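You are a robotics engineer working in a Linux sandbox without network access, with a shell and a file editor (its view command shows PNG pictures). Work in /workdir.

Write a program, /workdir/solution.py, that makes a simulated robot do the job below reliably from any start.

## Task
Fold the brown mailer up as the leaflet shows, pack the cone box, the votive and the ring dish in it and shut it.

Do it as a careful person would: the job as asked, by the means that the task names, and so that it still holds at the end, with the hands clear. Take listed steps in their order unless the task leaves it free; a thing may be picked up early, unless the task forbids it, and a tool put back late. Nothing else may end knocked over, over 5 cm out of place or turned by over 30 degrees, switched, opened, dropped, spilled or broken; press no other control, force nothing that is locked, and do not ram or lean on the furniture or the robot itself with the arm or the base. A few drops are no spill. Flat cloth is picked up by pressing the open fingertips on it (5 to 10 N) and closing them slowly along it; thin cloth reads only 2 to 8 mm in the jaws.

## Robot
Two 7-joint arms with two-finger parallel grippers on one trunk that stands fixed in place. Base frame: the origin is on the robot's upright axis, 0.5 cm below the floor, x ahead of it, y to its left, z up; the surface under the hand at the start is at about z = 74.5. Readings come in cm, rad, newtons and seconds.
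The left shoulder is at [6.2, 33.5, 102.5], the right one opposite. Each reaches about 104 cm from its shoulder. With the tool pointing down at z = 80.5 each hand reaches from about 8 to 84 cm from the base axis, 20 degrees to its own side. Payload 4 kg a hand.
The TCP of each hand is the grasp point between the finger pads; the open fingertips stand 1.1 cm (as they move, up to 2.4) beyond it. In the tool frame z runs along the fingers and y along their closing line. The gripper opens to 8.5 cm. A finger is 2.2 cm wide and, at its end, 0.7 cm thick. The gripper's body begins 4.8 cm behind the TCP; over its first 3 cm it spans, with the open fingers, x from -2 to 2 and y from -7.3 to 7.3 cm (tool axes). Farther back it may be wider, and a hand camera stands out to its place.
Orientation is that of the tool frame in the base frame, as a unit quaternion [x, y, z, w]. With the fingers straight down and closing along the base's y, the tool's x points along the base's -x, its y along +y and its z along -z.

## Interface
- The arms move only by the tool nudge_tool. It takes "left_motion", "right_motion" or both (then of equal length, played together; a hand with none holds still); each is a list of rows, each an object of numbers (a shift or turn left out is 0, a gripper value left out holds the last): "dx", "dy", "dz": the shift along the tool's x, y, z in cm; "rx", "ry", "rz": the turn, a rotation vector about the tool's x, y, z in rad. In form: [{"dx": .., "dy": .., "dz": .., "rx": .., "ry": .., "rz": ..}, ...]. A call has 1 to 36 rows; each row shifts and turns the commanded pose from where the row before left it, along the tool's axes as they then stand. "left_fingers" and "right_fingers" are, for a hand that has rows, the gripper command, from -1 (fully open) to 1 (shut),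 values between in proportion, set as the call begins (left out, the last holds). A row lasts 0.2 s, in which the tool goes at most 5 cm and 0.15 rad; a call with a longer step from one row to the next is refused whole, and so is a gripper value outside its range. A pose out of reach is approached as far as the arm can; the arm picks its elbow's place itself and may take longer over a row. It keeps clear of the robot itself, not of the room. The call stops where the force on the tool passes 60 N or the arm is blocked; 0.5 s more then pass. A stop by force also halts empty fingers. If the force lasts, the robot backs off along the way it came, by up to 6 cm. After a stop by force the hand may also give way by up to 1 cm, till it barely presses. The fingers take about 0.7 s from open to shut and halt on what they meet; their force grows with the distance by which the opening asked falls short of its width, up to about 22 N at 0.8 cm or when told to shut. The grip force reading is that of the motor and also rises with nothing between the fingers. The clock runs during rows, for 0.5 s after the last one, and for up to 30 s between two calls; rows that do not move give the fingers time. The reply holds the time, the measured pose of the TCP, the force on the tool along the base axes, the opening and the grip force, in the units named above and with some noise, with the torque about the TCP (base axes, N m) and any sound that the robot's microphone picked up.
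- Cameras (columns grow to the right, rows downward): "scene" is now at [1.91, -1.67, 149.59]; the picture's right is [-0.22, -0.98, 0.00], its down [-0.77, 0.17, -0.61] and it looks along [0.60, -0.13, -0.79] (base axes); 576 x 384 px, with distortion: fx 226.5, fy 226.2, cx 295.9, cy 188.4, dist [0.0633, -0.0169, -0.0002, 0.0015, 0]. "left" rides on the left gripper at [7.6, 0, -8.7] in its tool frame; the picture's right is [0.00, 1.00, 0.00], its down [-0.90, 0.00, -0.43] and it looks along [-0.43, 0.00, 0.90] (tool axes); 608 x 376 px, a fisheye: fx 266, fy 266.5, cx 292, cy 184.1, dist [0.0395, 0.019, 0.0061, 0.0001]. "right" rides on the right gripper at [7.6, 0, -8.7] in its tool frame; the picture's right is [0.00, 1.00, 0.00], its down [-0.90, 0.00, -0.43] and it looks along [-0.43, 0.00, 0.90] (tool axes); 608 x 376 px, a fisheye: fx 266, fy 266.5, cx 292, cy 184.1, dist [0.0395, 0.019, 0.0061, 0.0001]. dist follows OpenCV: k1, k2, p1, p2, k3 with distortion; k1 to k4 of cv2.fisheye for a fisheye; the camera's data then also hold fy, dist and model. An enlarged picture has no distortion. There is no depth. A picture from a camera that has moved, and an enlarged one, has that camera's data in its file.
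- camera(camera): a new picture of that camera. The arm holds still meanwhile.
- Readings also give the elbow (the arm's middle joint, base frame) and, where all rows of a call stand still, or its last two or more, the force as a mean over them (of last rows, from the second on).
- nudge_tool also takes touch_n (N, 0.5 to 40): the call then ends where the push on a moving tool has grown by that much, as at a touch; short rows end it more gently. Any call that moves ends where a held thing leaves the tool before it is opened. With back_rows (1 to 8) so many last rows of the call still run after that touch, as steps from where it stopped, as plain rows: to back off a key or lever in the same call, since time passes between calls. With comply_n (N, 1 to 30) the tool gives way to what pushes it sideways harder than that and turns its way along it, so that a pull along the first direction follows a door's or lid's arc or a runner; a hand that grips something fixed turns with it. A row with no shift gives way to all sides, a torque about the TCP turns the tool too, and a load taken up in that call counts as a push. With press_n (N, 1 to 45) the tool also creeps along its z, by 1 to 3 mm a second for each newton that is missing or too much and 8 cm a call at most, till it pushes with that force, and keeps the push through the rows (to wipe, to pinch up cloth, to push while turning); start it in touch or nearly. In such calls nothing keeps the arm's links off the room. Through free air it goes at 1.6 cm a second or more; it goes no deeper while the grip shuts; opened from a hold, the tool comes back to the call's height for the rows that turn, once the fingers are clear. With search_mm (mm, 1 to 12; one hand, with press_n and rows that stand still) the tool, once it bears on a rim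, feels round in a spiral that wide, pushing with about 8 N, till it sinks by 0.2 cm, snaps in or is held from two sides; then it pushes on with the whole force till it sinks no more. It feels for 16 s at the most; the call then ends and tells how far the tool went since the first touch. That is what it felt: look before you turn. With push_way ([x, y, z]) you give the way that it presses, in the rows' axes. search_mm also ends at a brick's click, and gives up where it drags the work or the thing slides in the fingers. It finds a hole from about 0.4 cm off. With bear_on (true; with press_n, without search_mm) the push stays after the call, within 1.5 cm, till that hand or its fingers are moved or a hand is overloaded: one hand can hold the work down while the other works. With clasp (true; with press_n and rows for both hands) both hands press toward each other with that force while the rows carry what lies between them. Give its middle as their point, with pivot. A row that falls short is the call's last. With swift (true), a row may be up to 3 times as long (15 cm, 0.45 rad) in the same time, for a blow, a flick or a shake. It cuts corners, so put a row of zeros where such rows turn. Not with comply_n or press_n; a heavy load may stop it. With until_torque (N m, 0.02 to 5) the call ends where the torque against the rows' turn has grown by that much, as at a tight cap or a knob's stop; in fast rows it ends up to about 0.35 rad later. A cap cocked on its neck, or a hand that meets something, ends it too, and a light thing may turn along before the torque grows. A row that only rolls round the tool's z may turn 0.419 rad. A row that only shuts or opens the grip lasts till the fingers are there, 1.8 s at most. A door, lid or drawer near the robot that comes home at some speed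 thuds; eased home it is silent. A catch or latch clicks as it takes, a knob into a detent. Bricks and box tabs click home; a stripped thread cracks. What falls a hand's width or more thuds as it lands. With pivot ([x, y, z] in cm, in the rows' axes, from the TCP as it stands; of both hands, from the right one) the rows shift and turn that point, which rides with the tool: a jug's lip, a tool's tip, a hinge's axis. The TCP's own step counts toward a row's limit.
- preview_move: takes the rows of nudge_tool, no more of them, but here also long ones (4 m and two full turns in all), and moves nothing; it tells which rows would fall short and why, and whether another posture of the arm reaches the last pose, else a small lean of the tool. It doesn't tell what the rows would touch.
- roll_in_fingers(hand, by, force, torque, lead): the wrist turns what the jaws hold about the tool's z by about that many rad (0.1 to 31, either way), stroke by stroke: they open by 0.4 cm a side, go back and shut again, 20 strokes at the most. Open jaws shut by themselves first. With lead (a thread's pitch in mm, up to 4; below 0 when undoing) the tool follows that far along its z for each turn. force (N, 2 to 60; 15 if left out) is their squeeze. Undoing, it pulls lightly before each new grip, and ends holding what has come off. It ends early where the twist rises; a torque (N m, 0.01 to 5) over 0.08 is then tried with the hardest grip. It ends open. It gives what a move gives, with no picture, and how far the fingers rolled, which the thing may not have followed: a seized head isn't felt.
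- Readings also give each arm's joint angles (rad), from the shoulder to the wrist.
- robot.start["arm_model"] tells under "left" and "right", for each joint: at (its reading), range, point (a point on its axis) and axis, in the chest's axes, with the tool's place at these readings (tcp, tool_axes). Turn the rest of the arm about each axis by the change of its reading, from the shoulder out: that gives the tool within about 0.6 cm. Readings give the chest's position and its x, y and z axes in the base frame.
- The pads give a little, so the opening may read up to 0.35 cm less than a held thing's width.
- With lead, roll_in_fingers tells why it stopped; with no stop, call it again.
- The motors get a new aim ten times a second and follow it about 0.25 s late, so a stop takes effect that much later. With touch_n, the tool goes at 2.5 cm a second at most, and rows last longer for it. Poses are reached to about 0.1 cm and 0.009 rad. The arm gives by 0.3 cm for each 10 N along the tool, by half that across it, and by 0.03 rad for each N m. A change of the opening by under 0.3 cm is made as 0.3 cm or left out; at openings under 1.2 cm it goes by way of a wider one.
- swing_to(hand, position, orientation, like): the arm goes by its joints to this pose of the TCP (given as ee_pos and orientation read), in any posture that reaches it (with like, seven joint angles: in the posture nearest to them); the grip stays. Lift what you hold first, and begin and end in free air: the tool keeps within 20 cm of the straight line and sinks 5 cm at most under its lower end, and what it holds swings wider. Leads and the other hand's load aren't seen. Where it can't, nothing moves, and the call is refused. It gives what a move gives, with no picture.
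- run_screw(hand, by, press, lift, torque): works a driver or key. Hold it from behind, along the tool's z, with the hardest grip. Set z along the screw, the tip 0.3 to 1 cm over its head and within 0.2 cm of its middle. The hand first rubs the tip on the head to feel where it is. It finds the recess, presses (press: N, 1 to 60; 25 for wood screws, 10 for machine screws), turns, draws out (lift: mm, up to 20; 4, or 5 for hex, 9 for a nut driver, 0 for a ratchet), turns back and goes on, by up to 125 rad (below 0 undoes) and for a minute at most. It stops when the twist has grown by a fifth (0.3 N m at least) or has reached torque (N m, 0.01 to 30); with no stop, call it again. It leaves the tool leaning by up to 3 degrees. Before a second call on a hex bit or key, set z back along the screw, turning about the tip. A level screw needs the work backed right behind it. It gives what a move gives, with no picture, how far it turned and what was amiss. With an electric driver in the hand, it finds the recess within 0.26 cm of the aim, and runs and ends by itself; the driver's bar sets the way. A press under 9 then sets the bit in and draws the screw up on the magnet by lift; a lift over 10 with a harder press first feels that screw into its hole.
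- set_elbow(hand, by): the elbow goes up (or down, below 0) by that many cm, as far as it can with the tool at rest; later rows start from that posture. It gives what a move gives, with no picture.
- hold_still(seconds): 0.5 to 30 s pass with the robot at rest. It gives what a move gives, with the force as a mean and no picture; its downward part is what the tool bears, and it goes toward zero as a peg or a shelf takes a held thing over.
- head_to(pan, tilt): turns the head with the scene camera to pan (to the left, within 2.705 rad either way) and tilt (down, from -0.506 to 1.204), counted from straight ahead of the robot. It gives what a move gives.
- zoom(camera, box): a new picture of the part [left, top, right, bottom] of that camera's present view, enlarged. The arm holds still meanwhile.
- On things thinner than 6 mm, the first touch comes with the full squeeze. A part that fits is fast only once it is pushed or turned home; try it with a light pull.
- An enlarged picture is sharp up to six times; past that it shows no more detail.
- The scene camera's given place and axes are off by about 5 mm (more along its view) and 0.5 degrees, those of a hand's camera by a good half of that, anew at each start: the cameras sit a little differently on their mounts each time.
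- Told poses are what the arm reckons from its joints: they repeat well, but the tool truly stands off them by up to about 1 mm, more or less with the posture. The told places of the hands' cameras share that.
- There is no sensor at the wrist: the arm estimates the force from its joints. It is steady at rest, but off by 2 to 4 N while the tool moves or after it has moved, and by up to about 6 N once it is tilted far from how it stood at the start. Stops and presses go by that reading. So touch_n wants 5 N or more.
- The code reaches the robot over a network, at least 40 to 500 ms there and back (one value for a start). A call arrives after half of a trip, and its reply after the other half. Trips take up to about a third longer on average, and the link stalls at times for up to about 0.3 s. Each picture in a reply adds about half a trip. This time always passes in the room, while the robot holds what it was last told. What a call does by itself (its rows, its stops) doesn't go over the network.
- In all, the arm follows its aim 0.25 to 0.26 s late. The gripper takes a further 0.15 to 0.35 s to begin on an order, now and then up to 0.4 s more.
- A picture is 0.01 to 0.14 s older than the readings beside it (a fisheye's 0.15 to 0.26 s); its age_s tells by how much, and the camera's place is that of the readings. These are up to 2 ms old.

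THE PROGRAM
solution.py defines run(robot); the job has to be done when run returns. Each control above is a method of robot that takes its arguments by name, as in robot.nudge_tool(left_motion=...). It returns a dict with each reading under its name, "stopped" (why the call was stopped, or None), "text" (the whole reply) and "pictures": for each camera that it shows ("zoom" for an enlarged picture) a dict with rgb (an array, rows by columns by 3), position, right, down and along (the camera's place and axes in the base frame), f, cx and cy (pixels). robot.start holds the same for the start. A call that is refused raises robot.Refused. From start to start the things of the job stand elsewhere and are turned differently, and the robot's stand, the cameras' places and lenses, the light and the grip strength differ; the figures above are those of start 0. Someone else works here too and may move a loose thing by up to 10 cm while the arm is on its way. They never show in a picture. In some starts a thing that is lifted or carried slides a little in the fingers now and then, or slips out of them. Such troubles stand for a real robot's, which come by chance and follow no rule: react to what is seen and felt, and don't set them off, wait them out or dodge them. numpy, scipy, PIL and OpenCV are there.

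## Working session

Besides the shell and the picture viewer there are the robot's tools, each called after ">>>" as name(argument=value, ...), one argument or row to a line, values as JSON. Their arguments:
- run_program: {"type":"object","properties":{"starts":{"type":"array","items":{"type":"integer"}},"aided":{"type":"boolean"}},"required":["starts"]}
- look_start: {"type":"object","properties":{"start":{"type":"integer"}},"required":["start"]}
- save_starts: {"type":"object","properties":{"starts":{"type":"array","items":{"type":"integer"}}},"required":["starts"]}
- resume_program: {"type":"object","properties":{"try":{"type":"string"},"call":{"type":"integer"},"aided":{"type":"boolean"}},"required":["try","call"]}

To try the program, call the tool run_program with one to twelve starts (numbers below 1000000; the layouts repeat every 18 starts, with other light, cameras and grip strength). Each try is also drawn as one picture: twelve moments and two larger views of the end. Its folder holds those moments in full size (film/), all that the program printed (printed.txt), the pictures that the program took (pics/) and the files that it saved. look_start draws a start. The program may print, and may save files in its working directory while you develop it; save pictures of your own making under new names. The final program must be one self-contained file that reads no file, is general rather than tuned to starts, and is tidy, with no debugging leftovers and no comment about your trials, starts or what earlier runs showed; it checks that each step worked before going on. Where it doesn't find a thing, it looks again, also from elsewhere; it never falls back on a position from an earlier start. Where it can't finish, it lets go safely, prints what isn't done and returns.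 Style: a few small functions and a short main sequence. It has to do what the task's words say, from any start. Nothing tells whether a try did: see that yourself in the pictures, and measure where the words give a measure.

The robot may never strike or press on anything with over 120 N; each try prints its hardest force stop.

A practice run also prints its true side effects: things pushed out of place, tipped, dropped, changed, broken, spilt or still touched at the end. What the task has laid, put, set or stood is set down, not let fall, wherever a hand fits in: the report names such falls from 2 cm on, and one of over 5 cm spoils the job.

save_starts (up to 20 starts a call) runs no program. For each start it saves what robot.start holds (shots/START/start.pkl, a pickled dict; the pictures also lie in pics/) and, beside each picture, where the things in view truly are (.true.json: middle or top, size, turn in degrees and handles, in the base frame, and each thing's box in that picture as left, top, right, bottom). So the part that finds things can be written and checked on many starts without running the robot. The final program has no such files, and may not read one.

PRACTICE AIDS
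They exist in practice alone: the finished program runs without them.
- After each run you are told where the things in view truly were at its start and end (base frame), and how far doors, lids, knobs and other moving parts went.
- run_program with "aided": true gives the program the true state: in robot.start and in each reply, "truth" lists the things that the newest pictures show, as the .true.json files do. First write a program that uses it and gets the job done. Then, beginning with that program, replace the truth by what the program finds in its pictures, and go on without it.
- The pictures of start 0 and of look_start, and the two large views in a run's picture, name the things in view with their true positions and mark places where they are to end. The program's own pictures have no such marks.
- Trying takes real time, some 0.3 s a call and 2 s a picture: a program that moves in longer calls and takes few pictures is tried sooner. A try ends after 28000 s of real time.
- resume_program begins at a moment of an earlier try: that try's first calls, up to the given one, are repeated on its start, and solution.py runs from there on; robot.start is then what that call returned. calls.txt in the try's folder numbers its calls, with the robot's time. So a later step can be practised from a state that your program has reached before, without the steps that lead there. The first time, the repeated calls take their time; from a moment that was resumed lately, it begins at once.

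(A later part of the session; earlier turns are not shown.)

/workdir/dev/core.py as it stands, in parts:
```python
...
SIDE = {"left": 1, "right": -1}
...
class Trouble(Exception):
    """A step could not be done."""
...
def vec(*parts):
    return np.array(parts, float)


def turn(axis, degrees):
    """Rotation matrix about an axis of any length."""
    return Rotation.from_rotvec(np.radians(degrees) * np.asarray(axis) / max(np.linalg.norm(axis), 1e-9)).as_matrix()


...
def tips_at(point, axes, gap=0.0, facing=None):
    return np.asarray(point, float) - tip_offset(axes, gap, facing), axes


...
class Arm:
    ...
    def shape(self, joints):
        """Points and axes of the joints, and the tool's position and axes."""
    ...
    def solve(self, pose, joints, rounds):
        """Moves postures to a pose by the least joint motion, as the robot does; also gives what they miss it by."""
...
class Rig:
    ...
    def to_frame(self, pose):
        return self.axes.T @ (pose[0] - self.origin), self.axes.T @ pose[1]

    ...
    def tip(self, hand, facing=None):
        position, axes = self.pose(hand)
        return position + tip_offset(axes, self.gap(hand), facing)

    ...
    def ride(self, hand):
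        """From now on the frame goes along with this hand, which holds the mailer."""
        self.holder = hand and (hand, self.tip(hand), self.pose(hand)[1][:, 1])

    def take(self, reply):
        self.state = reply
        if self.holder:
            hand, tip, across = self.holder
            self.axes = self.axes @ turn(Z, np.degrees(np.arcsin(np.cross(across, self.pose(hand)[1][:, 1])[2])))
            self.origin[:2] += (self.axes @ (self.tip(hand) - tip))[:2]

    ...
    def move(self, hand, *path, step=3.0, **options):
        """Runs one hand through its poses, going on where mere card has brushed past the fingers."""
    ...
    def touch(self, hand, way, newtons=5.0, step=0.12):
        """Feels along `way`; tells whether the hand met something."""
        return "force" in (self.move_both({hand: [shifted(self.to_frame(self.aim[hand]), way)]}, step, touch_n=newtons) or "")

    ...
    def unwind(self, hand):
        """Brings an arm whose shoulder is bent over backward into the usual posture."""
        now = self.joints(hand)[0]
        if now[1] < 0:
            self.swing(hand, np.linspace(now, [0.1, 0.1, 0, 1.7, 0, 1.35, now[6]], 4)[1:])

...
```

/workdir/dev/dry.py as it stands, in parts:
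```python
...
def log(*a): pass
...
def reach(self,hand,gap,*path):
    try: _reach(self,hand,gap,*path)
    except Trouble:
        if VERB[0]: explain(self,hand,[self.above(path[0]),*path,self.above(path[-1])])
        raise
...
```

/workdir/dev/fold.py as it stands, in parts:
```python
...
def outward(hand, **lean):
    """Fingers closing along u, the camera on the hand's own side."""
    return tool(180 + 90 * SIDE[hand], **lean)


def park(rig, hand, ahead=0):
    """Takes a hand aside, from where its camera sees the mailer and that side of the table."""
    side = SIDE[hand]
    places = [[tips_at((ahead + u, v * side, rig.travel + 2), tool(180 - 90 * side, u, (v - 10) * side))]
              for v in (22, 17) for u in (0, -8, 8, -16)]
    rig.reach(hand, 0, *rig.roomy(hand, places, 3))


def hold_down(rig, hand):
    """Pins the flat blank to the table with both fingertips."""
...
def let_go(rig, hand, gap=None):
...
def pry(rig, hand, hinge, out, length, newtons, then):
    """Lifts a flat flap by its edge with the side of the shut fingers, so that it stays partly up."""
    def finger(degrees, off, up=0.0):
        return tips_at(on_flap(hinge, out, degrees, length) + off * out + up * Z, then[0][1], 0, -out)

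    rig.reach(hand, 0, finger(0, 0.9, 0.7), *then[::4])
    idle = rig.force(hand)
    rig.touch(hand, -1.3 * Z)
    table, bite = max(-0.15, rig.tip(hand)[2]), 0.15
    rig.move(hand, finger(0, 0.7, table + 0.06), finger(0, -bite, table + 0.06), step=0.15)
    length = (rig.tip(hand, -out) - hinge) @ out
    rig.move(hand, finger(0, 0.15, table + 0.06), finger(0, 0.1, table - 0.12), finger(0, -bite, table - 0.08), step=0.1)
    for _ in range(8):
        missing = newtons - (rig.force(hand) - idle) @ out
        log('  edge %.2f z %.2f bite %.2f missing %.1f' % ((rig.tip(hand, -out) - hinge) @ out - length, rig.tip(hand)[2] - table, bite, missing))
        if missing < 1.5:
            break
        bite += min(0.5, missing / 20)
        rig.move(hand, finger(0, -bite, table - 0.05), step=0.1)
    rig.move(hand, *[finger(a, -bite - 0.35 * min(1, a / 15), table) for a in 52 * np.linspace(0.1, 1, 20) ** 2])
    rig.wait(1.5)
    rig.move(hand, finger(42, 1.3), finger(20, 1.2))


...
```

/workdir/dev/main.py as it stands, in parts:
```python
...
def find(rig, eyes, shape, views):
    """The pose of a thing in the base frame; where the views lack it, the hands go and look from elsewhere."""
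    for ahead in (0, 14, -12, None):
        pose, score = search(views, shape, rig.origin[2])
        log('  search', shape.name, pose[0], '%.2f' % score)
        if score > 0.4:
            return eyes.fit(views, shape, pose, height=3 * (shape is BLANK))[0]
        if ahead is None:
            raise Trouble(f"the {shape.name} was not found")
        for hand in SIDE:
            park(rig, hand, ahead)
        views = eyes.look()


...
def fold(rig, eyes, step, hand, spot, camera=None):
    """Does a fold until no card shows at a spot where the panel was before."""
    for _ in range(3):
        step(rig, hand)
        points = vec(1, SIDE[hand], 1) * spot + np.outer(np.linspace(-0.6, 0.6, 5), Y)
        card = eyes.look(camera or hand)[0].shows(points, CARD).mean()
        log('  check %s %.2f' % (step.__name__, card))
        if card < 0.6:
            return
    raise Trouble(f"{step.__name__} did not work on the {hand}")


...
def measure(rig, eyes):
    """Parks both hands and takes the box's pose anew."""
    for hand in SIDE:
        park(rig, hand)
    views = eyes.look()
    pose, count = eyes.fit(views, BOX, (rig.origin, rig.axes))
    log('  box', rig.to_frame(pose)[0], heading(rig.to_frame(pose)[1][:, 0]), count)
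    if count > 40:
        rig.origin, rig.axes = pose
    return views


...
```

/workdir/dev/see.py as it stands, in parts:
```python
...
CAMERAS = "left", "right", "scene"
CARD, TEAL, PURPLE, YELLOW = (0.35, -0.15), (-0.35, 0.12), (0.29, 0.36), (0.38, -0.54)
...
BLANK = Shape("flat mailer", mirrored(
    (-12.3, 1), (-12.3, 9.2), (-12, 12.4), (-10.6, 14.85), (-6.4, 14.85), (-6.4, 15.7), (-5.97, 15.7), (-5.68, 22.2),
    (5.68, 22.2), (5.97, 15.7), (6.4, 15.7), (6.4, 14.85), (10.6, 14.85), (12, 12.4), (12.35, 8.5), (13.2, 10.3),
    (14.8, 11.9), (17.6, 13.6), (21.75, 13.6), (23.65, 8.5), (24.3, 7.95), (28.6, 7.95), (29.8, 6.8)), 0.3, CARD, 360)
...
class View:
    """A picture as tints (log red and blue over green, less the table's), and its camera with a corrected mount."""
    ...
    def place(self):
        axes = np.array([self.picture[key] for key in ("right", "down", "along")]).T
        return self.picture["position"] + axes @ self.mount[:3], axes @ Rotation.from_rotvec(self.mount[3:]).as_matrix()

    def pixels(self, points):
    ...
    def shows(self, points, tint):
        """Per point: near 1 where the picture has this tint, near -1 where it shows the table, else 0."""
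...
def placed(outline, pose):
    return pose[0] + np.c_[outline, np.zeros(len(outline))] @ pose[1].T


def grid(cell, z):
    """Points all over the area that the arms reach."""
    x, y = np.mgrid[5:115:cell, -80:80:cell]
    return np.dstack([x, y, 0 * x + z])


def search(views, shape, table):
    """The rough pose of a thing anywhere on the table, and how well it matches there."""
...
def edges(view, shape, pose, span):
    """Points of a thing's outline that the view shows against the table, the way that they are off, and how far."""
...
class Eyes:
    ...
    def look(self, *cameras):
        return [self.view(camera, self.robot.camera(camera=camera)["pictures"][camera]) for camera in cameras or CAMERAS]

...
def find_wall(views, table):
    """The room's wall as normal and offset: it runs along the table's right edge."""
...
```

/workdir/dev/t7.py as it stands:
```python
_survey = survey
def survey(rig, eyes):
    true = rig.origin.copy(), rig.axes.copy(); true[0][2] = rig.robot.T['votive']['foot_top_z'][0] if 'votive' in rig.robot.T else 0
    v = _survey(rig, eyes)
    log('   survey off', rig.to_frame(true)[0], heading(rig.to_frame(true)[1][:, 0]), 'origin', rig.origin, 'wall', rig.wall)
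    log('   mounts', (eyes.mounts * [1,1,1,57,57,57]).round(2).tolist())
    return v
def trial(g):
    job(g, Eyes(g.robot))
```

```bash
cd /workdir && dev/k | cut -c1-170; dev/l | tail -25
```

```text
/workdir/runs/067_start0
  search flat mailer [ 46.  -16.   74.5] 0.84
1 park  l[0.7,23.0,28.8]w8.53 F[-0,0,-0] M=0.2,-0.2,0.0y0t0
   room 16.6 1 [ 0.36  0.36 -0.17  1.63 -0.13  1.05  1.05]
   room 3.4 3 [-0.14  0.62 -0.16  1.2  -0.02  1.48  1.65]
   room 10.6 1 [ 0.6   0.65 -0.21  1.23 -0.06  1.08 -2.38]
   room 12.4 1 [ 0.36  0.36 -0.17  1.63 -0.13  1.05  1.05]
   room 9.9 1 [-0.04  0.39 -0.21  1.66 -0.21  1.08 -1.55]
   room 10.1 1 [-0.2   0.33 -0.15  1.66 -0.08  1.18  1.74]
  search flat mailer [ 46.  -16.   74.8] 0.81
   survey off [0.1  0.15 0.32] -0.06746351306690361 origin [ 46.61 -16.25  74.18] wall (array([-0.02,  1.  ,  0.  ]), np.float64(-53.30369319988783))
   mounts [[-0.11, -0.01, -0.11, 0.24, -0.06, 0.01], [-0.28, -0.05, 0.64, 0.04, -0.04, 0.19], [0.31, 0.04, 0.12, -0.05, 0.5, 0.35]]
32 hold_down  r[-0.2,-16.6,22.6]w0.00 F[-1,-1,1] M=0.0,0.2,0.5y0t0
   room 10.3 1 [-0.09  0.66 -0.2   1.63 -0.41  0.9  -1.3 ]
   room 6.5 2 [ 0.89  0.63 -0.2   1.58  0.06  0.78 -1.16]
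  edge 0.00 z -0.01 bite 0.15 missing 15.3
  edge 0.00 z -0.01 bite 0.65 missing 8.8
  edge -0.02 z 0.00 bite 1.09 missing 4.7
  edge -0.04 z -0.01 bite 1.33 missing 2.8
49 pry  l[-13.0,2.2,0.4]w0.00 F[-14,2,4] M=0.2,0.2,0.5y0t0
  edge -0.18 z -0.03 bite 1.47 missing 3.7
50 pry  l[-13.1,2.0,0.4]w0.00 F[-16,3,6] M=0.2,0.0,0.5y0t0
  edge -0.16 z -0.03 bite 1.65 missing 1.4
51 pry  l[-9.9,2.2,5.5]w0.00 F[-11,5,7] fw=56 M=0.8,0.2,0.5y0t0
52 pry W l[-10.2,2.0,5.5]w0.00 F[-10,5,7] r[7.7,-1.8,0.9]w8.72 F[-2,1,38] fw=57 M=0.5,0.0,0.5y0t0
53 pry  l[-14.3,2.2,2.0]w0.00 F[-1,1,-1] fw=28
54 crease  l[-3.8,6.5,3.7]w0.00 F[-6,0,3] fw=136 lfe=-2 M=0.5,0.2,0.5y0t0
55 crease W l[-3.7,6.5,3.6]w0.00 F[-5,0,3] r[7.7,-1.8,0.9]w8.72 F[-2,1,39] lfe=-4 M=0.5,0.0,0.5y0t0
56 crease  l[-11.1,6.5,4.1]w0.00 F[0,0,-0] fw=79 lfe=-1 M=0.5,0.2,0.5y0t0
  check fold_front_wall -1.00
   room 4.0 1 [ 0.84  0.56 -0.2   1.71  0.3   0.84 -1.26]
63 fold_front_ear  l[-2.2,7.3,1.9]w0.00 F[1,2,-1] fw=76 lfe=134
64 fold_front_ear  l[-3.1,5.9,1.9]w0.00 F[1,3,0] fw=73 lfe=154
66 fold_front_ear  l[-3.2,12.6,1.9]w0.00 F[1,1,0] lfe=90
   room 8.8 1 [ 0.85  0.7  -0.2   1.44  0.15  1.02 -1.14]
71 fold_front_ear  l[-7.5,6.0,4.9]w0.00 F[-1,1,-2] fw=85
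72 fold_front_ear  l[-9.9,6.0,4.9]w0.00 F[-1,1,-1] fw=80
73 fold_front_ear  l[-9.9,6.0,11.0]w0.00 F[1,1,-1] rfe=-1
  check fold_front_ear -1.00
   room 2.1 3 [ 0.49  0.68 -0.48  1.78  1.23  0.77  2.88]
81 pry T l[8.9,16.8,0.6]w0.00 F[1,1,0] M=0.5,0.0,0.5y0t0
  edge 0.00 z -0.01 bite 0.15 missing 2.8
  edge 0.01 z -0.01 bite 0.29 missing -0.5
85 pry  l[8.8,13.6,5.3]w0.00 F[1,7,3] lbe=57
86 pry W l[8.8,13.5,5.4]w0.00 F[0,7,4] r[7.7,-1.8,0.9]w8.72 F[-2,1,39] lbe=58
87 pry  l[8.8,17.0,1.9]w0.00 F[2,1,1] lbe=29
88 crease  l[8.8,6.4,2.0]w0.00 F[0,3,1] lbe=164
90 crease  l[8.8,13.9,3.7]w0.00 F[1,1,-0] lbe=96 M=0.5,0.0,0.5y-1t0
  check fold_back_ear -1.00
   room 10.1 3 [ 0.43  0.56 -0.21  1.71  0.14  0.89 -2.34]
  edge 0.09 z -0.03 bite 0.15 missing 8.4
  edge -0.04 z -0.03 bite 0.57 missing 4.6
  edge -0.02 z -0.02 bite 0.80 missing 1.6
  edge -0.03 z -0.02 bite 0.88 missing 0.4
105 pry  l[-1.2,20.2,5.7]w0.00 F[-3,9,5] liw=53 lwt=9 M=0.5,0.0,0.5y0t0
106 pry W l[-1.0,20.3,5.7]w0.00 F[-3,8,5] r[7.7,-1.8,0.8]w8.67 F[-2,-0,39] liw=55 lwt=8
107 pry  l[-1.1,24.3,2.2]w0.00 F[0,0,-1] liw=27 low=1 lwt=0
108 crease  l[-1.1,8.6,10.4]w0.00 F[-0,2,-1] liw=61 low=69 lwt=12
109 crease W l[-1.1,8.6,10.4]w0.00 F[-0,2,-0] r[7.7,-1.8,0.8]w8.67 F[-2,-0,39] low=70
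110 crease  l[-1.1,20.8,7.4]w0.00 F[-0,-1,-1] liw=34 low=37 lwt=1
  check crease_side -1.00
   room 15.8 1 [ 0.34  0.5  -0.2   1.76 -0.12  0.78  1.07]
   ! stopped in row 1 (right hand): the held thing left the tool; the commanded pose is now the measured one
   ! stopped in row 3 (right hand): the held thing left the tool; the commanded pose is now the measured one
   room 9.5 1 [-0.23  0.47 -0.18  1.8  -0.05  0.9   1.74]
   room 10.2 1 [ 0.51  0.83 -0.2   1.27 -0.27  0.78 -2.1 ]
   room 1.5 2 [-0.15  0.46 -0.18  2.03  0.21  0.25 -1.69]
134 pry S r[8.8,-16.8,11.0]w0.00 F[-0,-2,1] M=0.5,0.2,0.5y0t0
138 pry  r[8.8,-16.1,0.4]w0.00 F[-1,-2,2] M=0.5,0.0,0.5y0t0
  edge 0.08 z -0.00 bite 0.15 missing 3.0
  edge 0.01 z -0.02 bite 0.30 missing 1.2
140 pry  r[8.8,-13.6,5.1]w0.00 F[0,-5,4] rbe=56
142 pry  r[8.8,-17.0,1.9]w0.00 F[-1,0,1] rbe=28
143 crease  r[8.9,-6.4,2.1]w0.00 F[-1,-2,3] rbe=160
145 crease  r[8.8,-14.0,3.8]w0.00 F[-1,-1,1] rbe=94
  check fold_back_ear 1.00
   room 1.4 1 [-0.16  0.46 -0.19  2.02  0.2   0.25 -1.68]
  edge -0.03 z 0.00 bite 0.15 missing 5.8
  edge -0.45 z -0.01 bite 0.44 missing 4.9
  edge -0.65 z 0.01 bite 0.68 missing 4.4
  edge -0.88 z 0.01 bite 0.90 missing 3.8
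  edge -1.13 z 0.00 bite 1.09 missing 5.1
  edge -1.25 z -0.01 bite 1.34 missing 5.3
  edge -1.55 z 0.01 bite 1.61 missing 7.1
  edge -1.95 z 0.03 bite 1.96 missing 6.4
162 pry  r[8.8,-13.5,0.4]w0.00 F[2,-1,4] M=0.5,0.2,0.5y0t0
166 crease  r[8.9,-6.4,2.1]w0.00 F[1,-1,3] rbe=161
167 crease W l[7.7,1.7,1.0]w8.72 F[-6,8,38] r[8.9,-6.4,2.1]w0.00 F[1,-1,4] rbe=160
168 crease  r[8.8,-14.0,3.7]w0.00 F[1,0,0] rbe=96
  check fold_back_ear 1.00
   room 1.4 1 [-0.16  0.46 -0.19  2.02  0.2   0.25 -1.67]
  edge 0.02 z 0.02 bite 0.15 missing 3.9
  edge -0.36 z -0.01 bite 0.35 missing 4.6
  edge -0.60 z 0.02 bite 0.58 missing 5.2
  edge -0.81 z 0.02 bite 0.84 missing 4.8
  edge -1.07 z 0.01 bite 1.07 missing 5.1
  edge -1.29 z -0.01 bite 1.33 missing 5.8
  edge -1.61 z 0.01 bite 1.62 missing 3.7
  edge -1.79 z 0.02 bite 1.80 missing 3.9
185 pry  r[8.8,-13.7,0.4]w0.00 F[-0,0,3] M=0.5,0.0,0.5y0t0
189 crease  r[8.9,-6.4,2.0]w0.00 F[-1,-1,2] rbe=161
190 crease W l[7.7,1.7,1.0]w8.72 F[-6,6,38] r[8.9,-6.4,2.1]w0.00 F[-1,-1,2] rbe=160
191 crease  r[8.8,-14.0,3.7]w0.00 F[1,1,1] rbe=96
  check fold_back_ear 1.00
    job(g, Eyes(g.robot))
    fold_flat(rig, eyes)
    fold(rig, eyes, fold_back_ear, "right", (9, 13, 0))
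<run_path>.Trouble: fold_back_ear did not work on the right
186 pry  r[8.8,-11.4,4.7]w0.00 F[1,-0,1]
187 pry W l[7.7,1.7,1.0]w8.72 F[-6,7,38] r[8.8,-11.4,4.7]w0.00 F[1,-0,1]
188 pry  r[8.8,-16.6,1.8]w0.00 F[-0,-0,2]
189 crease  r[8.9,-6.4,2.0]w0.00 F[-1,-1,2] rbe=161
190 crease W l[7.7,1.7,1.0]w8.72 F[-6,6,38] r[8.9,-6.4,2.1]w0.00 F[-1,-1,2] rbe=160
191 crease  r[8.8,-14.0,3.7]w0.00 F[1,1,1] rbe=96
192 crease  r[8.9,-14.0,11.1]w0.00 F[-0,0,-2]
  check fold_back_ear 1.00
Traceback (most recent call last):
  File "solution.py", line 974, in run
    try: trial(g)
         ~~~~~^^^
  File "solution.py", line 984, in trial
    job(g, Eyes(g.robot))
    ~~~^^^^^^^^^^^^^^^^^^
  File "solution.py", line 919, in job
    fold_flat(rig, eyes)
    ~~~~~~~~~^^^^^^^^^^^
  File "solution.py", line 856, in fold_flat
    fold(rig, eyes, fold_back_ear, "right", (9, 13, 0))
    ~~~~^^^^^^^^^^^^^^^^^^^^^^^^^^^^^^^^^^^^^^^^^^^^^^^
  File "solution.py", line 842, in fold
    raise Trouble(f"{step.__name__} did not work on the {hand}")
<run_path>.Trouble: fold_back_ear did not work on the right
```

```bash
cd /workdir && dev/l | grep -E ' [TP] '; ls runs/067_start0/pics | grep png | tr '\n' ' '; cat dev/m.py; python3 dev/m.py 67 5:11 3 0.8
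```

```text
36 hold_down T r[7.5,-1.8,1.0]w8.07 F[-1,-0,4]
37 hold_down P r[7.7,-1.8,0.9]w8.64 F[-5,1,36]
43 pry T l[-14.3,2.1,0.4]w0.00 F[-1,0,-1]
81 pry T l[8.9,16.8,0.6]w0.00 F[1,1,0] M=0.5,0.0,0.5y0t0
99 pry T l[-1.0,24.2,0.4]w0.00 F[-0,1,-1]
129 hold_down T l[7.5,1.8,1.1]w7.99 F[-1,1,-0]
130 hold_down P l[7.7,1.7,1.0]w8.67 F[-4,6,27]
136 pry T r[8.8,-16.8,0.4]w0.00 F[1,-1,4]
152 pry T r[8.8,-16.8,0.4]w0.00 F[-3,-2,3]
175 pry T r[8.8,-16.8,0.4]w0.00 F[-1,-1,4]
000_left.png 000_right.png 000_scene.png 019_left.png 030_right.png 036_left.png 037_right.png 038_scene.png 073_left.png 092_left.png 113_left.png 137_left.png 177_right.png 202_right.png 227_right.png #!/usr/bin/env python3
"""montage: m.py [run] [first:last] [cols] [scale]"""
import sys,glob,os
from PIL import Image,ImageDraw
a=sys.argv[1:]+['']*4
runs=sorted(glob.glob('/workdir/runs/*'),key=lambda s:int(os.path.basename(s).split('_')[0]))
d=runs[-1] if a[0] in ('','-') else [r for r in runs if int(os.path.basename(r).split('_')[0])==int(a[0])][0]
fs=[f for f in sorted(glob.glob(d+'/pics/*.png')) if not os.path.basename(f).startswith('000_')]
if a[1] not in ('','-'):
    if ':' in a[1]: fs=eval('fs[%s]'%a[1])
    else: fs=[fs[int(k)] for k in a[1].split(',')]
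cols=int(a[2] or min(3,len(fs))); sc=float(a[3] or 1)
w,h=int(592*sc),int(384*sc)
W=Image.new('RGB',(w*cols,h*((len(fs)+cols-1)//cols)))
for k,f in enumerate(fs):
    im=Image.open(f).convert('RGB'); im=im.resize((int(im.width*sc),int(im.height*sc)),Image.LANCZOS)
    ImageDraw.Draw(im).text((3,3),os.path.basename(f)[:-4],fill=(255,255,0)); W.paste(im,(w*(k%cols),h*(k//cols)))
W.save('/workdir/tmp/a.png'); print(d,len(fs))
/workdir/runs/067_start0 6
```

View /workdir/tmp/a.png

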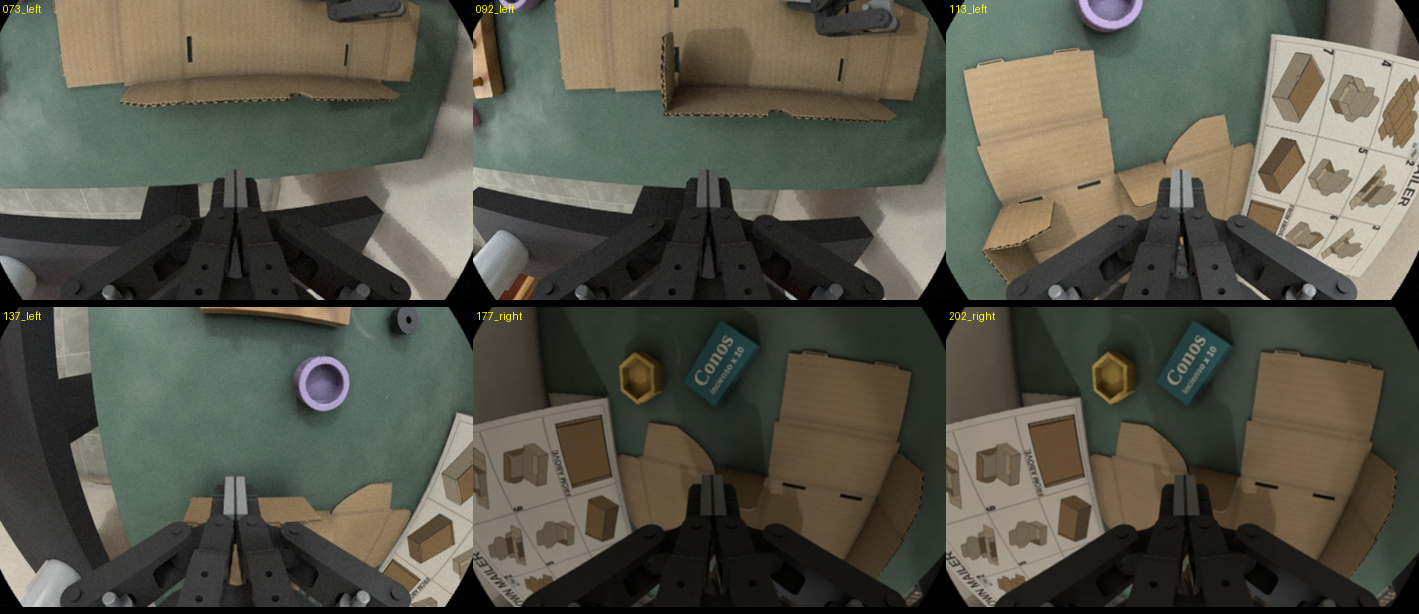

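```bash
cd /workdir && cat dev/cv.py; cat > tmp/v5.py <<'EOF'
exec(open('/workdir/dev/dry.py').read())
from PIL import Image
def load(f):
    p=json.load(open(f[:-4]+'.json')); p['rgb']=np.array(Image.open(f).convert('RGB')); return p
for f in sorted(glob.glob('runs/067_start0/pics/*.png')):
    p=load(f)
    logs=np.log(cv2.GaussianBlur(np.float32(p["rgb"]), (0, 0), 0.9) + 4); t=logs[..., [0, 2]] - logs[..., [1]]
    green = t[(t[..., 0] < -0.04) & (t[..., 1] < 0)]
    v=View(f[-8:-4],p,np.zeros(6))
    P=grid(1,74.5); P=P[(P[...,0]>35)&(P[...,0]<58)&((P[...,1]>8)&(P[...,1]<16)|(P[...,1]<-39)&(P[...,1]>-50))]
    C=placed(np.mgrid[-5:5,-20:8].reshape(2,-1).T,(vec(46.7,-16.1,74.7),turn(Z,4)))
    def med(P):
        px=v.pixels(P).round().astype(int); ok=(px[:,0]>=0)&(px[:,0]<t.shape[1])&(px[:,1]>=0)&(px[:,1]<t.shape[0]); px=px[ok]
        return np.median(t[px[:,1],px[:,0]],0), np.median(p['rgb'][px[:,1],px[:,0]],0)
    print(f[-13:], len(green), np.median(green,0), 'table',*med(P),'card',*med(C))
EOF
python3 tmp/v5.py 2>&1 | grep -v Warn
```

```text
import numpy as np, cv2, json
def load(f):
    c=json.load(open(f[:-4]+'.json')); c['rgb']=cv2.imread(f)[:,:,::-1].copy(); return c
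def project(c,P):
    d=np.asarray(P,float)-c['position']; z=d@np.array(c['along']); x=d@np.array(c['right'])/z; y=d@np.array(c['down'])/z
    k=c.get('dist')
    if c.get('model')=='fisheye':
        r=np.hypot(x,y)+1e-9; t=np.arctan(r); s=t*(1+k[0]*t**2+k[1]*t**4+k[2]*t**6+k[3]*t**8)/r; x,y=x*s,y*s
    elif k is not None and len(k):
        r2=x*x+y*y; s=1+k[0]*r2+k[1]*r2**2+k[4]*r2**3
        x,y=x*s+2*k[2]*x*y+k[3]*(r2+2*x*x), y*s+k[2]*(r2+2*y*y)+2*k[3]*x*y
    return np.stack([c['cx']+c['f']*x,c['cy']+c.get('fy',c['f'])*y],-1)
def rectify(c,O,yaw,z,ur,vr,ppc):
    u=np.arange(ur[1],ur[0],-1/ppc); v=np.arange(vr[1],vr[0],-1/ppc); V,U=np.meshgrid(v,u); a=np.radians(yaw)
    P=np.stack([O[0]+U*np.cos(a)-V*np.sin(a),O[1]+U*np.sin(a)+V*np.cos(a),0*U+z],-1)
    m=project(c,P).astype(np.float32); return cv2.remap(c['rgb'],m[...,0],m[...,1],cv2.INTER_CUBIC)
/000_left.png 83745 [-0.18 -0.1 ] table [-0.17 -0.12] [73. 85. 75.] card [ 0.15 -0.27] [142. 122.  93.]
000_right.png 56722 [-0.15 -0.15] table [-0.14 -0.14] [59. 67. 58.] card [ 0.18 -0.28] [118.  98.  73.]
000_scene.png 21552 [-0.12 -0.14] table [-0.11 -0.18] [60. 65. 55.] card [ 0.21 -0.32] [120.  97.  70.]
/019_left.png 33488 [-0.18 -0.13] table [ 0.01 -0.06] [51. 50. 48.] card [ 0.15 -0.26] [158. 136. 105.]
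030_right.png 30635 [-0.15 -0.13] table [ 0.09 -0.16] [28. 25. 21.] card [ 0.18 -0.28] [139. 115.  86.]
/036_left.png 57203 [-0.18 -0.1 ] table [-0.17 -0.09] [ 97.  116.5 107. ] card [ 0.15 -0.26] [156. 133. 102.]
037_right.png 47285 [-0.16 -0.16] table [-0.13 -0.16] [56. 66. 55.] card [ 0.18 -0.28] [116.   96.5  71. ]
038_scene.png 21765 [-0.13 -0.14] table [-0.11 -0.18] [55. 61. 51.] card [ 0.21 -0.32] [111.  90.  65.]
/073_left.png 72267 [-0.17 -0.11] table [-0.14 -0.15] [60. 69. 59.] card [ 0.14 -0.26] [125. 107.  81.]
/092_left.png 72323 [-0.18 -0.11] table [-0.15 -0.12] [57. 68. 58.] card [ 0.14 -0.27] [116.  99.  74.]
/113_left.png 67141 [-0.19 -0.11] table [-0.18 -0.09] [107.  130.5 119. ] card [ 0.01 -0.04] [63. 63. 61.]
/137_left.png 107380 [-0.19 -0.1 ] table [-0.18 -0.09] [ 93. 112. 102.] card [ 0.02 -0.03] [50.  48.  46.5]
177_right.png 73483 [-0.15 -0.18] table [-0.13 -0.18] [39. 47. 38.] card [ 0.18 -0.29] [86.5 71.5 52. ]
202_right.png 73218 [-0.14 -0.17] table [-0.13 -0.17] [48. 56. 46.] card [ 0.18 -0.29] [105.   86.5  64. ]
227_right.png 73358 [-0.15 -0.18] table [-0.13 -0.17] [42. 50. 41.] card [ 0.18 -0.29] [93.  77.  56.5]
```

```bash
cd /workdir && cat > tmp/v6.py <<'EOF'
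exec(open('/workdir/dev/dry.py').read())
from PIL import Image
def load(f):
    p=json.load(open(f[:-4]+'.json')); p['rgb']=np.array(Image.open(f).convert('RGB')); return p
ims=[]
for f,s in (('113_left',1),('177_right',-1)):
    p=load(f'runs/067_start0/pics/{f}.png'); v=View('right',p,np.zeros(6))
    pts=vec(1,s,1)*(9,13,0)+np.outer(np.linspace(-0.6,0.6,5),Y)
    print(v.shows(pts,CARD), v.pixels(pts))
    P=vec(47,-16.2,74.3)+pts@turn(Z,4).T
    print(v.shows(P,CARD), v.pixels(P))
EOF
python3 tmp/v6.py
```

```text
[-1. -1. -1. -1. -1.] [[ 7.89 69.23]
 [ 7.75 68.22]
 [ 7.62 67.2 ]
 [ 7.48 66.19]
 [ 7.35 65.17]]
[-1. -1. -1. -1. -1.] [[222.97 179.8 ]
 [222.55 176.57]
 [222.14 173.31]
 [221.73 170.02]
 [221.33 166.69]]
[1. 1. 1. 1. 1.] [[513.04 167.9 ]
 [512.75 168.68]
 [512.45 169.46]
 [512.16 170.23]
 [511.87 171.  ]]
[-1. -1. -1. -1. -1.] [[344.66 166.37]
 [344.4  169.6 ]
 [344.14 172.79]
 [343.87 175.95]
 [343.61 179.08]]
```

```bash
cd /workdir && python3 - <<'EOF'
import re
def sub(f,a,b,n=1):
    s=open(f).read(); assert a in s,(f,a); open(f,'w').write(s.replace(a,b) if n==0 else s.replace(a,b,n))
open('/workdir/dev/ed.py','w').write('''def sub(f,a,b,n=1):
    f='/workdir/dev/'+f+'.py'; s=open(f).read(); assert a in s,(f,a); open(f,'w').write(s.replace(a,b) if n==0 else s.replace(a,b,n))
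def fn(f,name,new):
    """replace a top-level function"""
    import re
    f='/workdir/dev/'+f+'.py'; s=open(f).read(); m=re.search(r'^def %s\\(.*?(?=^\\S|\\Z)'%name,s,re.S|re.M); assert m,name
    tail='\\n\\n\\n' if m.end()<len(s) else '\\n'
    open(f,'w').write(s[:m.start()]+(new.strip('\\n')+tail if new.strip() else '')+s[m.end():])
def meth(f,name,new):
    import re
    f='/workdir/dev/'+f+'.py'; s=open(f).read(); m=re.search(r'^    def %s\\(.*?(?=\\n+    def |\\n+\\S|\\n*\\Z)'%name,s,re.S|re.M); assert m,name
    open(f,'w').write(s[:m.start()]+new.strip('\\n')+s[m.end():])
''')
exec(open('/workdir/dev/ed.py').read())
meth('see','fit','''
    def fit(self, views, shape, pose, mounts=False):
        """Refines a pose by the outline, on request also the cameras' mounts; counts the points that agree."""
        doubt = np.r_[10, 10, 1, mounts * np.kron([1, 1, 2], [0.25] * 3 + [0.004] * 3)]
        for span in (2, 1.2, 0.6, 0.6):
            lines, offs = [], []
            for view in views:
                (points, normals, off), (eye, axes) = edges(view, shape, pose, span), view.place()
                by_mount = np.kron(np.array(CAMERAS) == view.camera, np.c_[normals @ axes, np.cross(points - eye, normals) @ axes])
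                lines += [np.c_[normals[:, :2], np.cross(points - pose[0], normals)[:, 2], -by_mount] * doubt]
                offs += [off]
            lines, offs, step = np.vstack(lines), np.concatenate(offs), np.zeros(len(doubt))
            for scale in np.geomspace(span, 0.12, 6):
                weighted = lines.T / (1 + ((offs - lines @ step) / scale) ** 2)
                step = np.linalg.solve(weighted @ lines + 0.3 * np.eye(len(doubt)), weighted @ offs)
            change = step * doubt
            pose = pose[0] + vec(*change[:2], 0), turn(Z, np.degrees(change[2])) @ pose[1]
            self.mounts += change[3:].reshape(3, 6)
        return pose, np.sum(np.abs(offs - lines @ step) < 0.15)
''')
sub('main','eyes.fit(views, shape, pose, height=3 * (shape is BLANK))[0]','eyes.fit(views, shape, pose)[0]')
fn('main','survey','''
def survey(rig, eyes):
    """Finds the wall and the blank, feels how high it lies and sets the cameras right by its outline."""
    rig.travel, rig.wall = 20, find_wall(eyes.first, rig.origin[2])
    for hand in SIDE:
        rig.unwind(hand)
    rig.place(find(rig, eyes, BLANK, eyes.first))
    views, heights = [], []
    for hand in SIDE:
        park(rig, hand)
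    for hand in SIDE:
        high, low = (tips_at((2, 4 * SIDE[hand], z), outward(hand, v=15 * SIDE[hand])) for z in (16, 4.5))
        rig.reach(hand, 0, high, low)
        views += eyes.look(hand)
        rig.move(hand, low)
        if not rig.touch(hand, -8 * Z):
            raise Trouble("the table was not felt")
        heights.append(rig.tip(hand)[2] - 0.62)
        park(rig, hand)
    rig.origin[2] += min(heights)
    views += eyes.look()
    rig.place(eyes.fit(views, BLANK, find(rig, eyes, BLANK, views[-3:]), mounts=True)[0])
    rig.travel, rig.wall = 11, find_wall(eyes.first + views, rig.origin[2])
    return eyes.first + views
''')
sub('main','''        points = vec(1, SIDE[hand], 1) * spot + np.outer(np.linspace(-0.6, 0.6, 5), Y)
        card = eyes.look(camera or hand)[0].shows(points, CARD).mean()''','''        points = vec(1, SIDE[hand], 1) * spot + np.outer(np.linspace(-0.6, 0.6, 5), Y)
        card = eyes.look(camera or hand)[0].shows(rig.origin + points @ rig.axes.T, CARD).mean()''')
fn('main','fold_flat','''
def pin(rig, eyes, hand):
    """Pins the blank down, and once more if it turns out to lie elsewhere."""
    for _ in range(3):
        hold_down(rig, hand)
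        before, views = rig.origin, eyes.look()
        pose, score = search(views, BLANK, before[2])
        log('  pin', rig.to_frame(pose)[0], '%.2f' % score)
        rig.place(eyes.fit(views, BLANK, pose)[0])
        if np.linalg.norm(rig.origin - before) < 1.5:
            return
        let_go(rig, hand)
    raise Trouble("the blank could not be pinned down")


def fold_flat(rig, eyes):
    """The folds that are made on the flat blank."""
    pin(rig, eyes, "right")
    fold(rig, eyes, fold_front_wall, "left", (-11, 3, 0))
    rig.place(eyes.fit(eyes.look(), BLANK, (rig.origin, rig.axes))[0])
    fold(rig, eyes, fold_front_ear, "left", (-6.9, 13, 2.5))
    fold(rig, eyes, fold_back_ear, "left", (9, 13, 0))
    fold(rig, eyes, crease_side, "left", (0, 21, 0))
    park(rig, "left")
    let_go(rig, "right")
    park(rig, "right")
    pin(rig, eyes, "left")
    fold(rig, eyes, fold_back_ear, "right", (9, 13, 0))
    let_go(rig, "left")
''')
sub('main','''        rig.origin, rig.axes = pose
    return views''','''        rig.place(pose)
    return views''')
sub('core','''    def take(self, reply):''','''    def place(self, pose):
        """Sets the frame to the mailer's pose as seen."""
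        self.origin, self.axes = pose
        self.ride(self.holder and self.holder[0])

    def take(self, reply):''')
sub('fold','max(-0.15, rig.tip(hand)[2])','np.clip(rig.tip(hand)[2], -0.2, 0.2)')
EOF
dev/b t7
```

```text
(no output)
```

>>> run_program(
  starts=[0],
  aided=true,
)

```text
start 0: the program ran to its end; ended at 711 s after 266 calls; force stops 0; side effects: mailer is still touched; mailer left back ear is still touched; mailer right inner is still touched; mailer left side is still touched; mailer right roll is still touched; picture: runs/068_start0/film.png
truly, at the start (base frame, cm): brown mailer middle [46.7, -16.1, 74.7], turned -86.0 degrees; cone box middle [60.7, -36.4, 75.5], turned -120.0 degrees; brown mailer inside top [47.1, -16.1, 74.8], turned -86.0 degrees; votive middle [53.0, 10.9, 75.6], turned -176.0 degrees; ring dish middle [70.8, -34.3, 75.4], turned 152.0 degrees; drain pin middle [47.6, 18.8, 77.3], turned -89.0 degrees; drain pin middle [42.8, 18.7, 77.3], turned -89.0 degrees; brown mailer left inner wall middle [45.2, 3.2, 74.7], turned to 0.0 degrees (shut 90.0, open 0.0); drain pin middle [52.4, 18.9, 77.3], turned -89.0 degrees; brown mailer left wall top middle [45.5, -0.1, 74.7], turned to 0.0 degrees (shut 90.0, open 0.0); pin block middle [47.6, 18.8, 75.6], turned -89.0 degrees; brown mailer left outer wall middle [45.7, -3.5, 74.7], turned to 0.0 degrees (shut 90.0, open 0.0); brown mailer left back ear middle [54.8, -3.5, 74.7], turned to 0.0 degrees (shut 90.0, open 0.0); brown mailer left front ear middle [36.7, -4.8, 74.7], turned to -0.0 degrees (shut 90.0, open 0.0); brown mailer right inner wall middle [48.1, -35.4, 74.7], turned to 0.0 degrees (shut 90.0, open 0.0); planter core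 middle [45.4, 26.2, 76.7], turned 91.0 degrees
truly, at the end (base frame, cm): brown mailer middle [53.8, -9.6, 74.7], turned -83.0 degrees; cone box middle [60.7, -36.4, 75.5], turned -120.0 degrees; brown mailer inside top [54.2, -9.6, 74.8], turned -83.0 degrees; ring dish middle [70.8, -34.3, 75.4], turned 152.0 degrees; brown mailer right inner wall middle [54.8, -17.4, 78.8], turned to 127.7 degrees (shut 90.0, open 0.0); brown mailer left back ear middle [56.0, 0.0, 77.5], turned to 88.5 degrees (shut 90.0, open 0.0); brown mailer right outer wall middle [55.0, -19.1, 77.7], turned to 90.3 degrees (shut 90.0, open 0.0); brown mailer right wall top middle [54.9, -19.0, 81.1], turned to 22.7 degrees (shut 90.0, open 0.0); brown mailer left outer wall middle [52.3, 2.9, 75.1], turned to 9.2 degrees (shut 90.0, open 0.0); brown mailer right front ear middle [51.0, -19.3, 78.0], turned to 89.8 degrees (shut 90.0, open 0.0); brown mailer left front ear middle [48.8, -0.8, 78.0], turned to 87.2 degrees (shut 90.0, open 0.0); brown mailer back wall middle [59.8, -8.9, 77.7], turned to 91.6 degrees (shut 90.0, open 0.0); brown mailer right lid wing middle [61.2, -19.5, 86.9], turned to -2.7 degrees (shut 90.0, open 0.0); brown mailer left lid wing middle [58.5, 1.7, 86.9], turned to 0.1 degrees (shut 90.0, open 0.0); brown mailer front wall middle [47.2, -10.4, 77.6], turned to 80.8 degrees (shut 90.0, open 0.0); brown mailer lid middle [59.8, -8.9, 86.8], turned to -1.9 degrees (shut 90.0, open 0.0)
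truly, parts that move: brown mailer left inner wall turns from 90 (shut) to 0 (open) degrees: 0 at the start, 0 to 54.1 on the way, 29.1 at the end; brown mailer left wall top turns from 90 (shut) to 0 (open) degrees: 0 at the start, 0 to 13.9 on the way, 1.2 at the end; brown mailer left outer wall turns from 90 (shut) to 0 (open) degrees: 0 at the start, 0 to 72.7 on the way, 9.2 at the end; brown mailer left back ear turns from 90 (shut) to 0 (open) degrees: 0 at the start, 0 to 162 on the way, 88.5 at the end; brown mailer left front ear turns from 90 (shut) to 0 (open) degrees: -0 at the start, -3.4 to 149.2 on the way, 87.2 at the end; brown mailer right inner wall turns from 90 (shut) to 0 (open) degrees: 0 at the start, 0 to 128.3 on the way, 127.7 at the end; brown mailer right wall top turns from 90 (shut) to 0 (open) degrees: 0 at the start, 0 to 22.7 on the way, 22.7 at the end; brown mailer right back ear turns from 90 (shut) to 0 (open) degrees: 0 at the start, 0 to 156.7 on the way, 91.4 at the end
```

```bash
cd /workdir && dev/k | grep -E 'survey off|mounts|pin|check|spot'; dev/l | awk '/^15[0-9] /{p=1} p' | grep -E '=|^ |roll|slide' | grep -v -E 'room|File|~' | cut -c1-190
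```

```text
   survey off [0.11 0.13 0.13] -0.030287319469639935 origin [ 46.6  -16.24  74.37] wall (array([-0.02,  1.  ,  0.  ]), np.float64(-53.2749843261163))
   mounts [[-0.12, 0.04, -0.29, 0.21, -0.07, 0.08], [-0.3, 0.03, 0.48, 0.03, -0.0, 0.16], [0.31, 0.01, 0.09, -0.02, 0.49, 0.38]]
  pin [-0.65 -0.72  0.  ] 0.78
  check fold_front_wall -1.00
  check fold_front_ear -1.00
  check fold_back_ear -1.00
  check crease_side -1.00
  pin [-0.35  0.33  0.  ] 0.58
  check fold_back_ear -1.00
172 pinch G l[-6.3,3.1,0.7]w0.27 F[1,0,0] fw=90 rbe=91 M=0.0,0.2,0.2y0t0
180 pinch G r[9.8,-9.2,4.6]w0.32 F[-1,0,1] rbe=88
196 pinch G l[2.3,9.4,0.8]w0.32 F[-0,3,1] lbe=91 low=30 M=-0.2,0.2,0.2y0t0
  check fold_front_ear -1.00
  check crease_side -1.00
    fold_sides(rig, eyes, spot)
  edge 0.03 z 0.02 bite 0.15 missing 4.5
  edge -0.01 z 0.03 bite 0.38 missing 1.1
153 pry  r[8.8,-13.5,4.9]w0.00 F[-0,-5,5] rbe=54
155 pry  r[8.7,-16.8,1.9]w0.00 F[1,-1,3] rbe=27
156 crease  r[8.8,-6.4,2.1]w0.00 F[-1,-0,2] rbe=157
157 crease W l[7.8,1.8,0.8]w8.72 F[-7,11,38] r[8.8,-6.5,2.1]w0.00 F[-1,-1,2] rbe=156
158 crease  r[8.7,-14.0,3.7]w0.00 F[1,-1,1] rbe=92
  check fold_back_ear -1.00
   ! stopped in row 1 (left hand): the held thing left the tool; the commanded pose is now the measured one
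169 hold_wall G l[-6.2,3.0,2.7]w1.32 F[-1,0,0] fw=82
170 hold_wall  l[-6.3,3.1,1.2]w1.32 F[0,0,-1] fw=81
171 hold_wall T l[-6.3,3.0,0.7]w1.32 F[-1,1,1] fw=82 liw=29
172 pinch G l[-6.3,3.1,0.7]w0.27 F[1,0,0] fw=90 rbe=91 M=0.0,0.2,0.2y0t0
180 pinch G r[9.8,-9.2,4.6]w0.32 F[-1,0,1] rbe=88
181 raise_back_wall  r[3.4,-9.5,5.3]w0.32 F[6,-3,7] bw=58 rbe=89 M=-0.2,-0.2,0.2y-2t0
182 raise_back_wall  r[2.1,-9.3,4.0]w0.32 F[3,-2,11] bw=77 M=0.0,0.0,0.2y-1t0
183 raise_back_wall T r[1.2,-9.3,2.8]w0.32 F[1,-3,9] bw=91
184 raise_back_wall  r[1.3,-9.2,2.8]w0.32 F[1,-2,3] bw=90 M=0.0,0.0,0.2y0t0
185 let_go  l[-6.2,3.1,0.7]w0.32 F[-1,5,11] M=0.0,0.2,0.2y0t0
186 let_go G l[-6.2,3.1,0.7]w3.48 F[0,0,-1] fw=79
187 let_go  l[-6.1,3.1,26.3]w3.48 F[0,1,-1] l=-1 tf=-1
195 hold_wall T l[2.2,9.0,0.8]w1.27 F[-0,1,1] low=28
196 pinch G l[2.3,9.4,0.8]w0.32 F[-0,3,1] lbe=91 low=30 M=-0.2,0.2,0.2y0t0
197 hold_wall P l[2.3,9.2,0.7]w0.35 F[-6,12,30] bw=92 lbe=93 rlw=-1 M=0.0,0.2,0.2y0t0
199 let_go G r[1.2,-9.1,2.9]w3.00 F[-0,-0,1] lbe=92 M=0.0,0.0,0.2y0t0
200 let_go  r[1.2,-9.2,27.0]w3.00 F[-1,0,0] M=0.0,0.2,0.2y-1t0
204 park  r[0.0,-17.0,29.0]w0.00 F[-1,0,-0] M=-0.2,0.2,0.2y-1t0
205 slide P l[2.3,9.2,0.6]w0.32 F[-1,4,14]
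206 slide  l[7.9,16.3,0.7]w0.32 F[-2,-3,14] bw=91 lbe=89 low=20 M=6.0,7.0,0.5y3t1
207 slide P l[2.3,9.3,0.7]w0.32 F[-7,3,30] bw=92 lbe=88 low=17 M=0.5,-0.2,0.5y2t1
208 fold_front_ear  r[-6.1,-24.0,29.0]w0.00 F[-1,0,-0] low=16
210 fold_front_ear S r[-10.6,-11.6,27.0]w0.00 F[-1,-2,0] low=14
211 fold_front_ear  r[-10.6,-11.7,2.0]w0.00 F[-0,0,1] low=13 M=0.2,-0.2,0.5y2t1
212 fold_front_ear  r[-2.2,-7.2,1.9]w0.00 F[-1,-1,0] fw=77 low=10 rfe=141 M=0.5,-0.2,0.5y3t1
213 fold_front_ear  r[-3.3,-5.9,1.9]w0.00 F[-0,-1,1] fw=73 rfe=160 M=0.5,-0.2,0.5y2t1
214 fold_front_ear W l[2.3,9.2,0.7]w0.32 F[-2,1,28] r[-3.3,-5.9,1.9]w0.00 F[0,-1,1] low=9
215 fold_front_ear  r[-3.2,-12.6,1.9]w0.00 F[1,0,1] rfe=93
218 fold_front_ear S r[-7.0,-9.3,26.9]w0.00 F[-1,-2,1] M=0.5,-0.2,0.5y3t1
221 fold_front_ear  r[-7.5,-6.0,4.9]w0.00 F[-1,-1,-0] fw=84
222 fold_front_ear  r[-10.0,-5.9,5.0]w0.00 F[0,-1,1] fw=80
  check fold_front_ear -1.00
  edge 0.01 z 0.01 bite 0.15 missing 6.1
  edge 0.00 z 0.02 bite 0.46 missing 1.6
  edge 0.00 z 0.02 bite 0.54 missing 1.2
234 pry  r[-1.0,-20.6,5.6]w0.00 F[0,-3,0] riw=43 row=4 rwt=16 M=0.5,-0.2,0.2y2t0
235 pry W l[2.3,9.2,0.6]w0.32 F[-0,3,29] r[-0.9,-20.7,5.6]w0.00 F[1,-3,-0] rwt=15 M=0.5,-0.2,0.2y3t0
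236 pry  r[-0.9,-24.9,2.4]w0.00 F[-1,-3,0] riw=20 row=0 rwt=3 M=0.5,-0.2,0.5y3t1
237 crease  r[-1.1,-8.7,10.5]w0.00 F[-2,-2,2] riw=39 rlw=-3 row=81 rwt=13 M=0.5,-0.2,0.2y3t0
239 crease  r[-1.0,-20.9,7.4]w0.00 F[-0,0,0] riw=21 row=44 rwt=4 M=0.5,-0.2,0.5y3t1
  check crease_side -1.00
242 roll_side  r[-1.0,-20.9,27.0]w0.00 F[-1,-2,2]
243 roll_side G r[-1.0,-20.9,27.5]w5.75 F[0,-1,1]
244 roll_side S r[-1.2,-21.1,27.4]w5.75 F[-1,-2,0]
245 roll_side S r[-1.0,-21.3,27.4]w5.75 F[-1,-1,-0]
246 roll_side S r[-0.6,-21.5,27.4]w5.75 F[0,0,1]
247 roll_side S r[0.0,-21.8,27.4]w5.75 F[-1,-1,-1]
248 roll_side  r[-0.1,-21.9,8.5]w5.75 F[-1,-0,1]
249 roll_side  r[0.0,-8.5,5.9]w6.40 F[2,1,7] rbe=90 riw=65 rlw=-4 row=90 rwt=18 M=0.5,-0.2,0.2y3t0
250 roll_side  r[-0.1,-7.9,5.7]w6.37 F[-0,-3,5] riw=68 rwt=17
251 roll_side G r[-0.1,-7.8,5.5]w5.43 F[0,-2,3] riw=74 rlw=-3
252 roll_side  r[0.0,-7.7,4.3]w5.48 F[1,-5,10] rbe=91 riw=92 rwt=16
253 roll_side G r[0.0,-7.8,4.3]w5.43 F[1,-5,9] rbe=93 riw=96 M=0.2,-0.2,0.2y3t0
254 roll_side  r[0.7,-7.9,3.2]w5.43 F[1,-1,3] rbe=94 riw=113 M=0.5,-0.2,0.2y3t0
   ! stopped in row 2 (right hand): the held thing left the tool; the commanded pose is now the measured one
255 roll_side  r[0.8,-7.9,3.0]w5.48 F[-3,2,6] riw=115 M=0.2,-0.2,0.2y3t0
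256 roll_side G r[0.8,-7.9,2.9]w5.37 F[-2,1,5] rbe=93 rfe=92 riw=120
257 roll_side  r[2.2,-8.0,2.8]w5.43 F[-0,-0,6] rbe=91 rfe=90 riw=127 M=0.5,-0.2,0.2y3t0
   ! stopped in row 3 (right hand): the held thing left the tool; the commanded pose is now the measured one
258 roll_side  r[3.1,-8.2,2.8]w5.75 F[-2,0,5] rwt=17
   ! stopped in row 2 (right hand): the held thing left the tool; the commanded pose is now the measured one
259 roll_side  r[3.2,-8.2,2.6]w5.89 F[-2,4,7] riw=128
260 roll_side G r[3.2,-8.3,2.6]w5.89 F[-2,4,6]
261 roll_side  r[3.3,-8.3,2.5]w5.91 F[-1,3,5] rwt=18
   ! stopped in row 1 (right hand): the held thing left the tool; the commanded pose is now the measured one
262 roll_side  r[3.3,-8.3,2.4]w5.97 F[-2,2,5] rwt=19
   ! stopped in row 1 (right hand): the held thing left the tool; the commanded pose is now the measured one
263 roll_side  r[3.3,-8.2,2.5]w5.83 F[-1,1,5] rwt=20
   ! stopped in row 1 (right hand): the held thing left the tool; the commanded pose is now the measured one
264 roll_side  r[3.3,-8.2,2.4]w5.83 F[-2,2,7]
   ! stopped in row 2 (right hand): the held thing left the tool; the commanded pose is now the measured one
265 roll_side  r[3.3,-8.2,2.4]w5.83 F[-1,1,5] rwt=22
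   ! stopped in row 1 (right hand): the held thing left the tool; the commanded pose is now the measured one
266 roll_side  r[3.2,-8.2,2.4]w5.72 F[-1,3,4] rwt=23
   ! stopped in row 1 (right hand): the held thing left the tool; the commanded pose is now the measured one
    job(g, Eyes(g.robot))
    fold_sides(rig, eyes, spot)
    roll_side(rig, "right")
    rig.move(hand, finger(u, v, z, gap, lean), step=0.7)
    raise Trouble(f"the {hand} hand was stopped: {why}")
```

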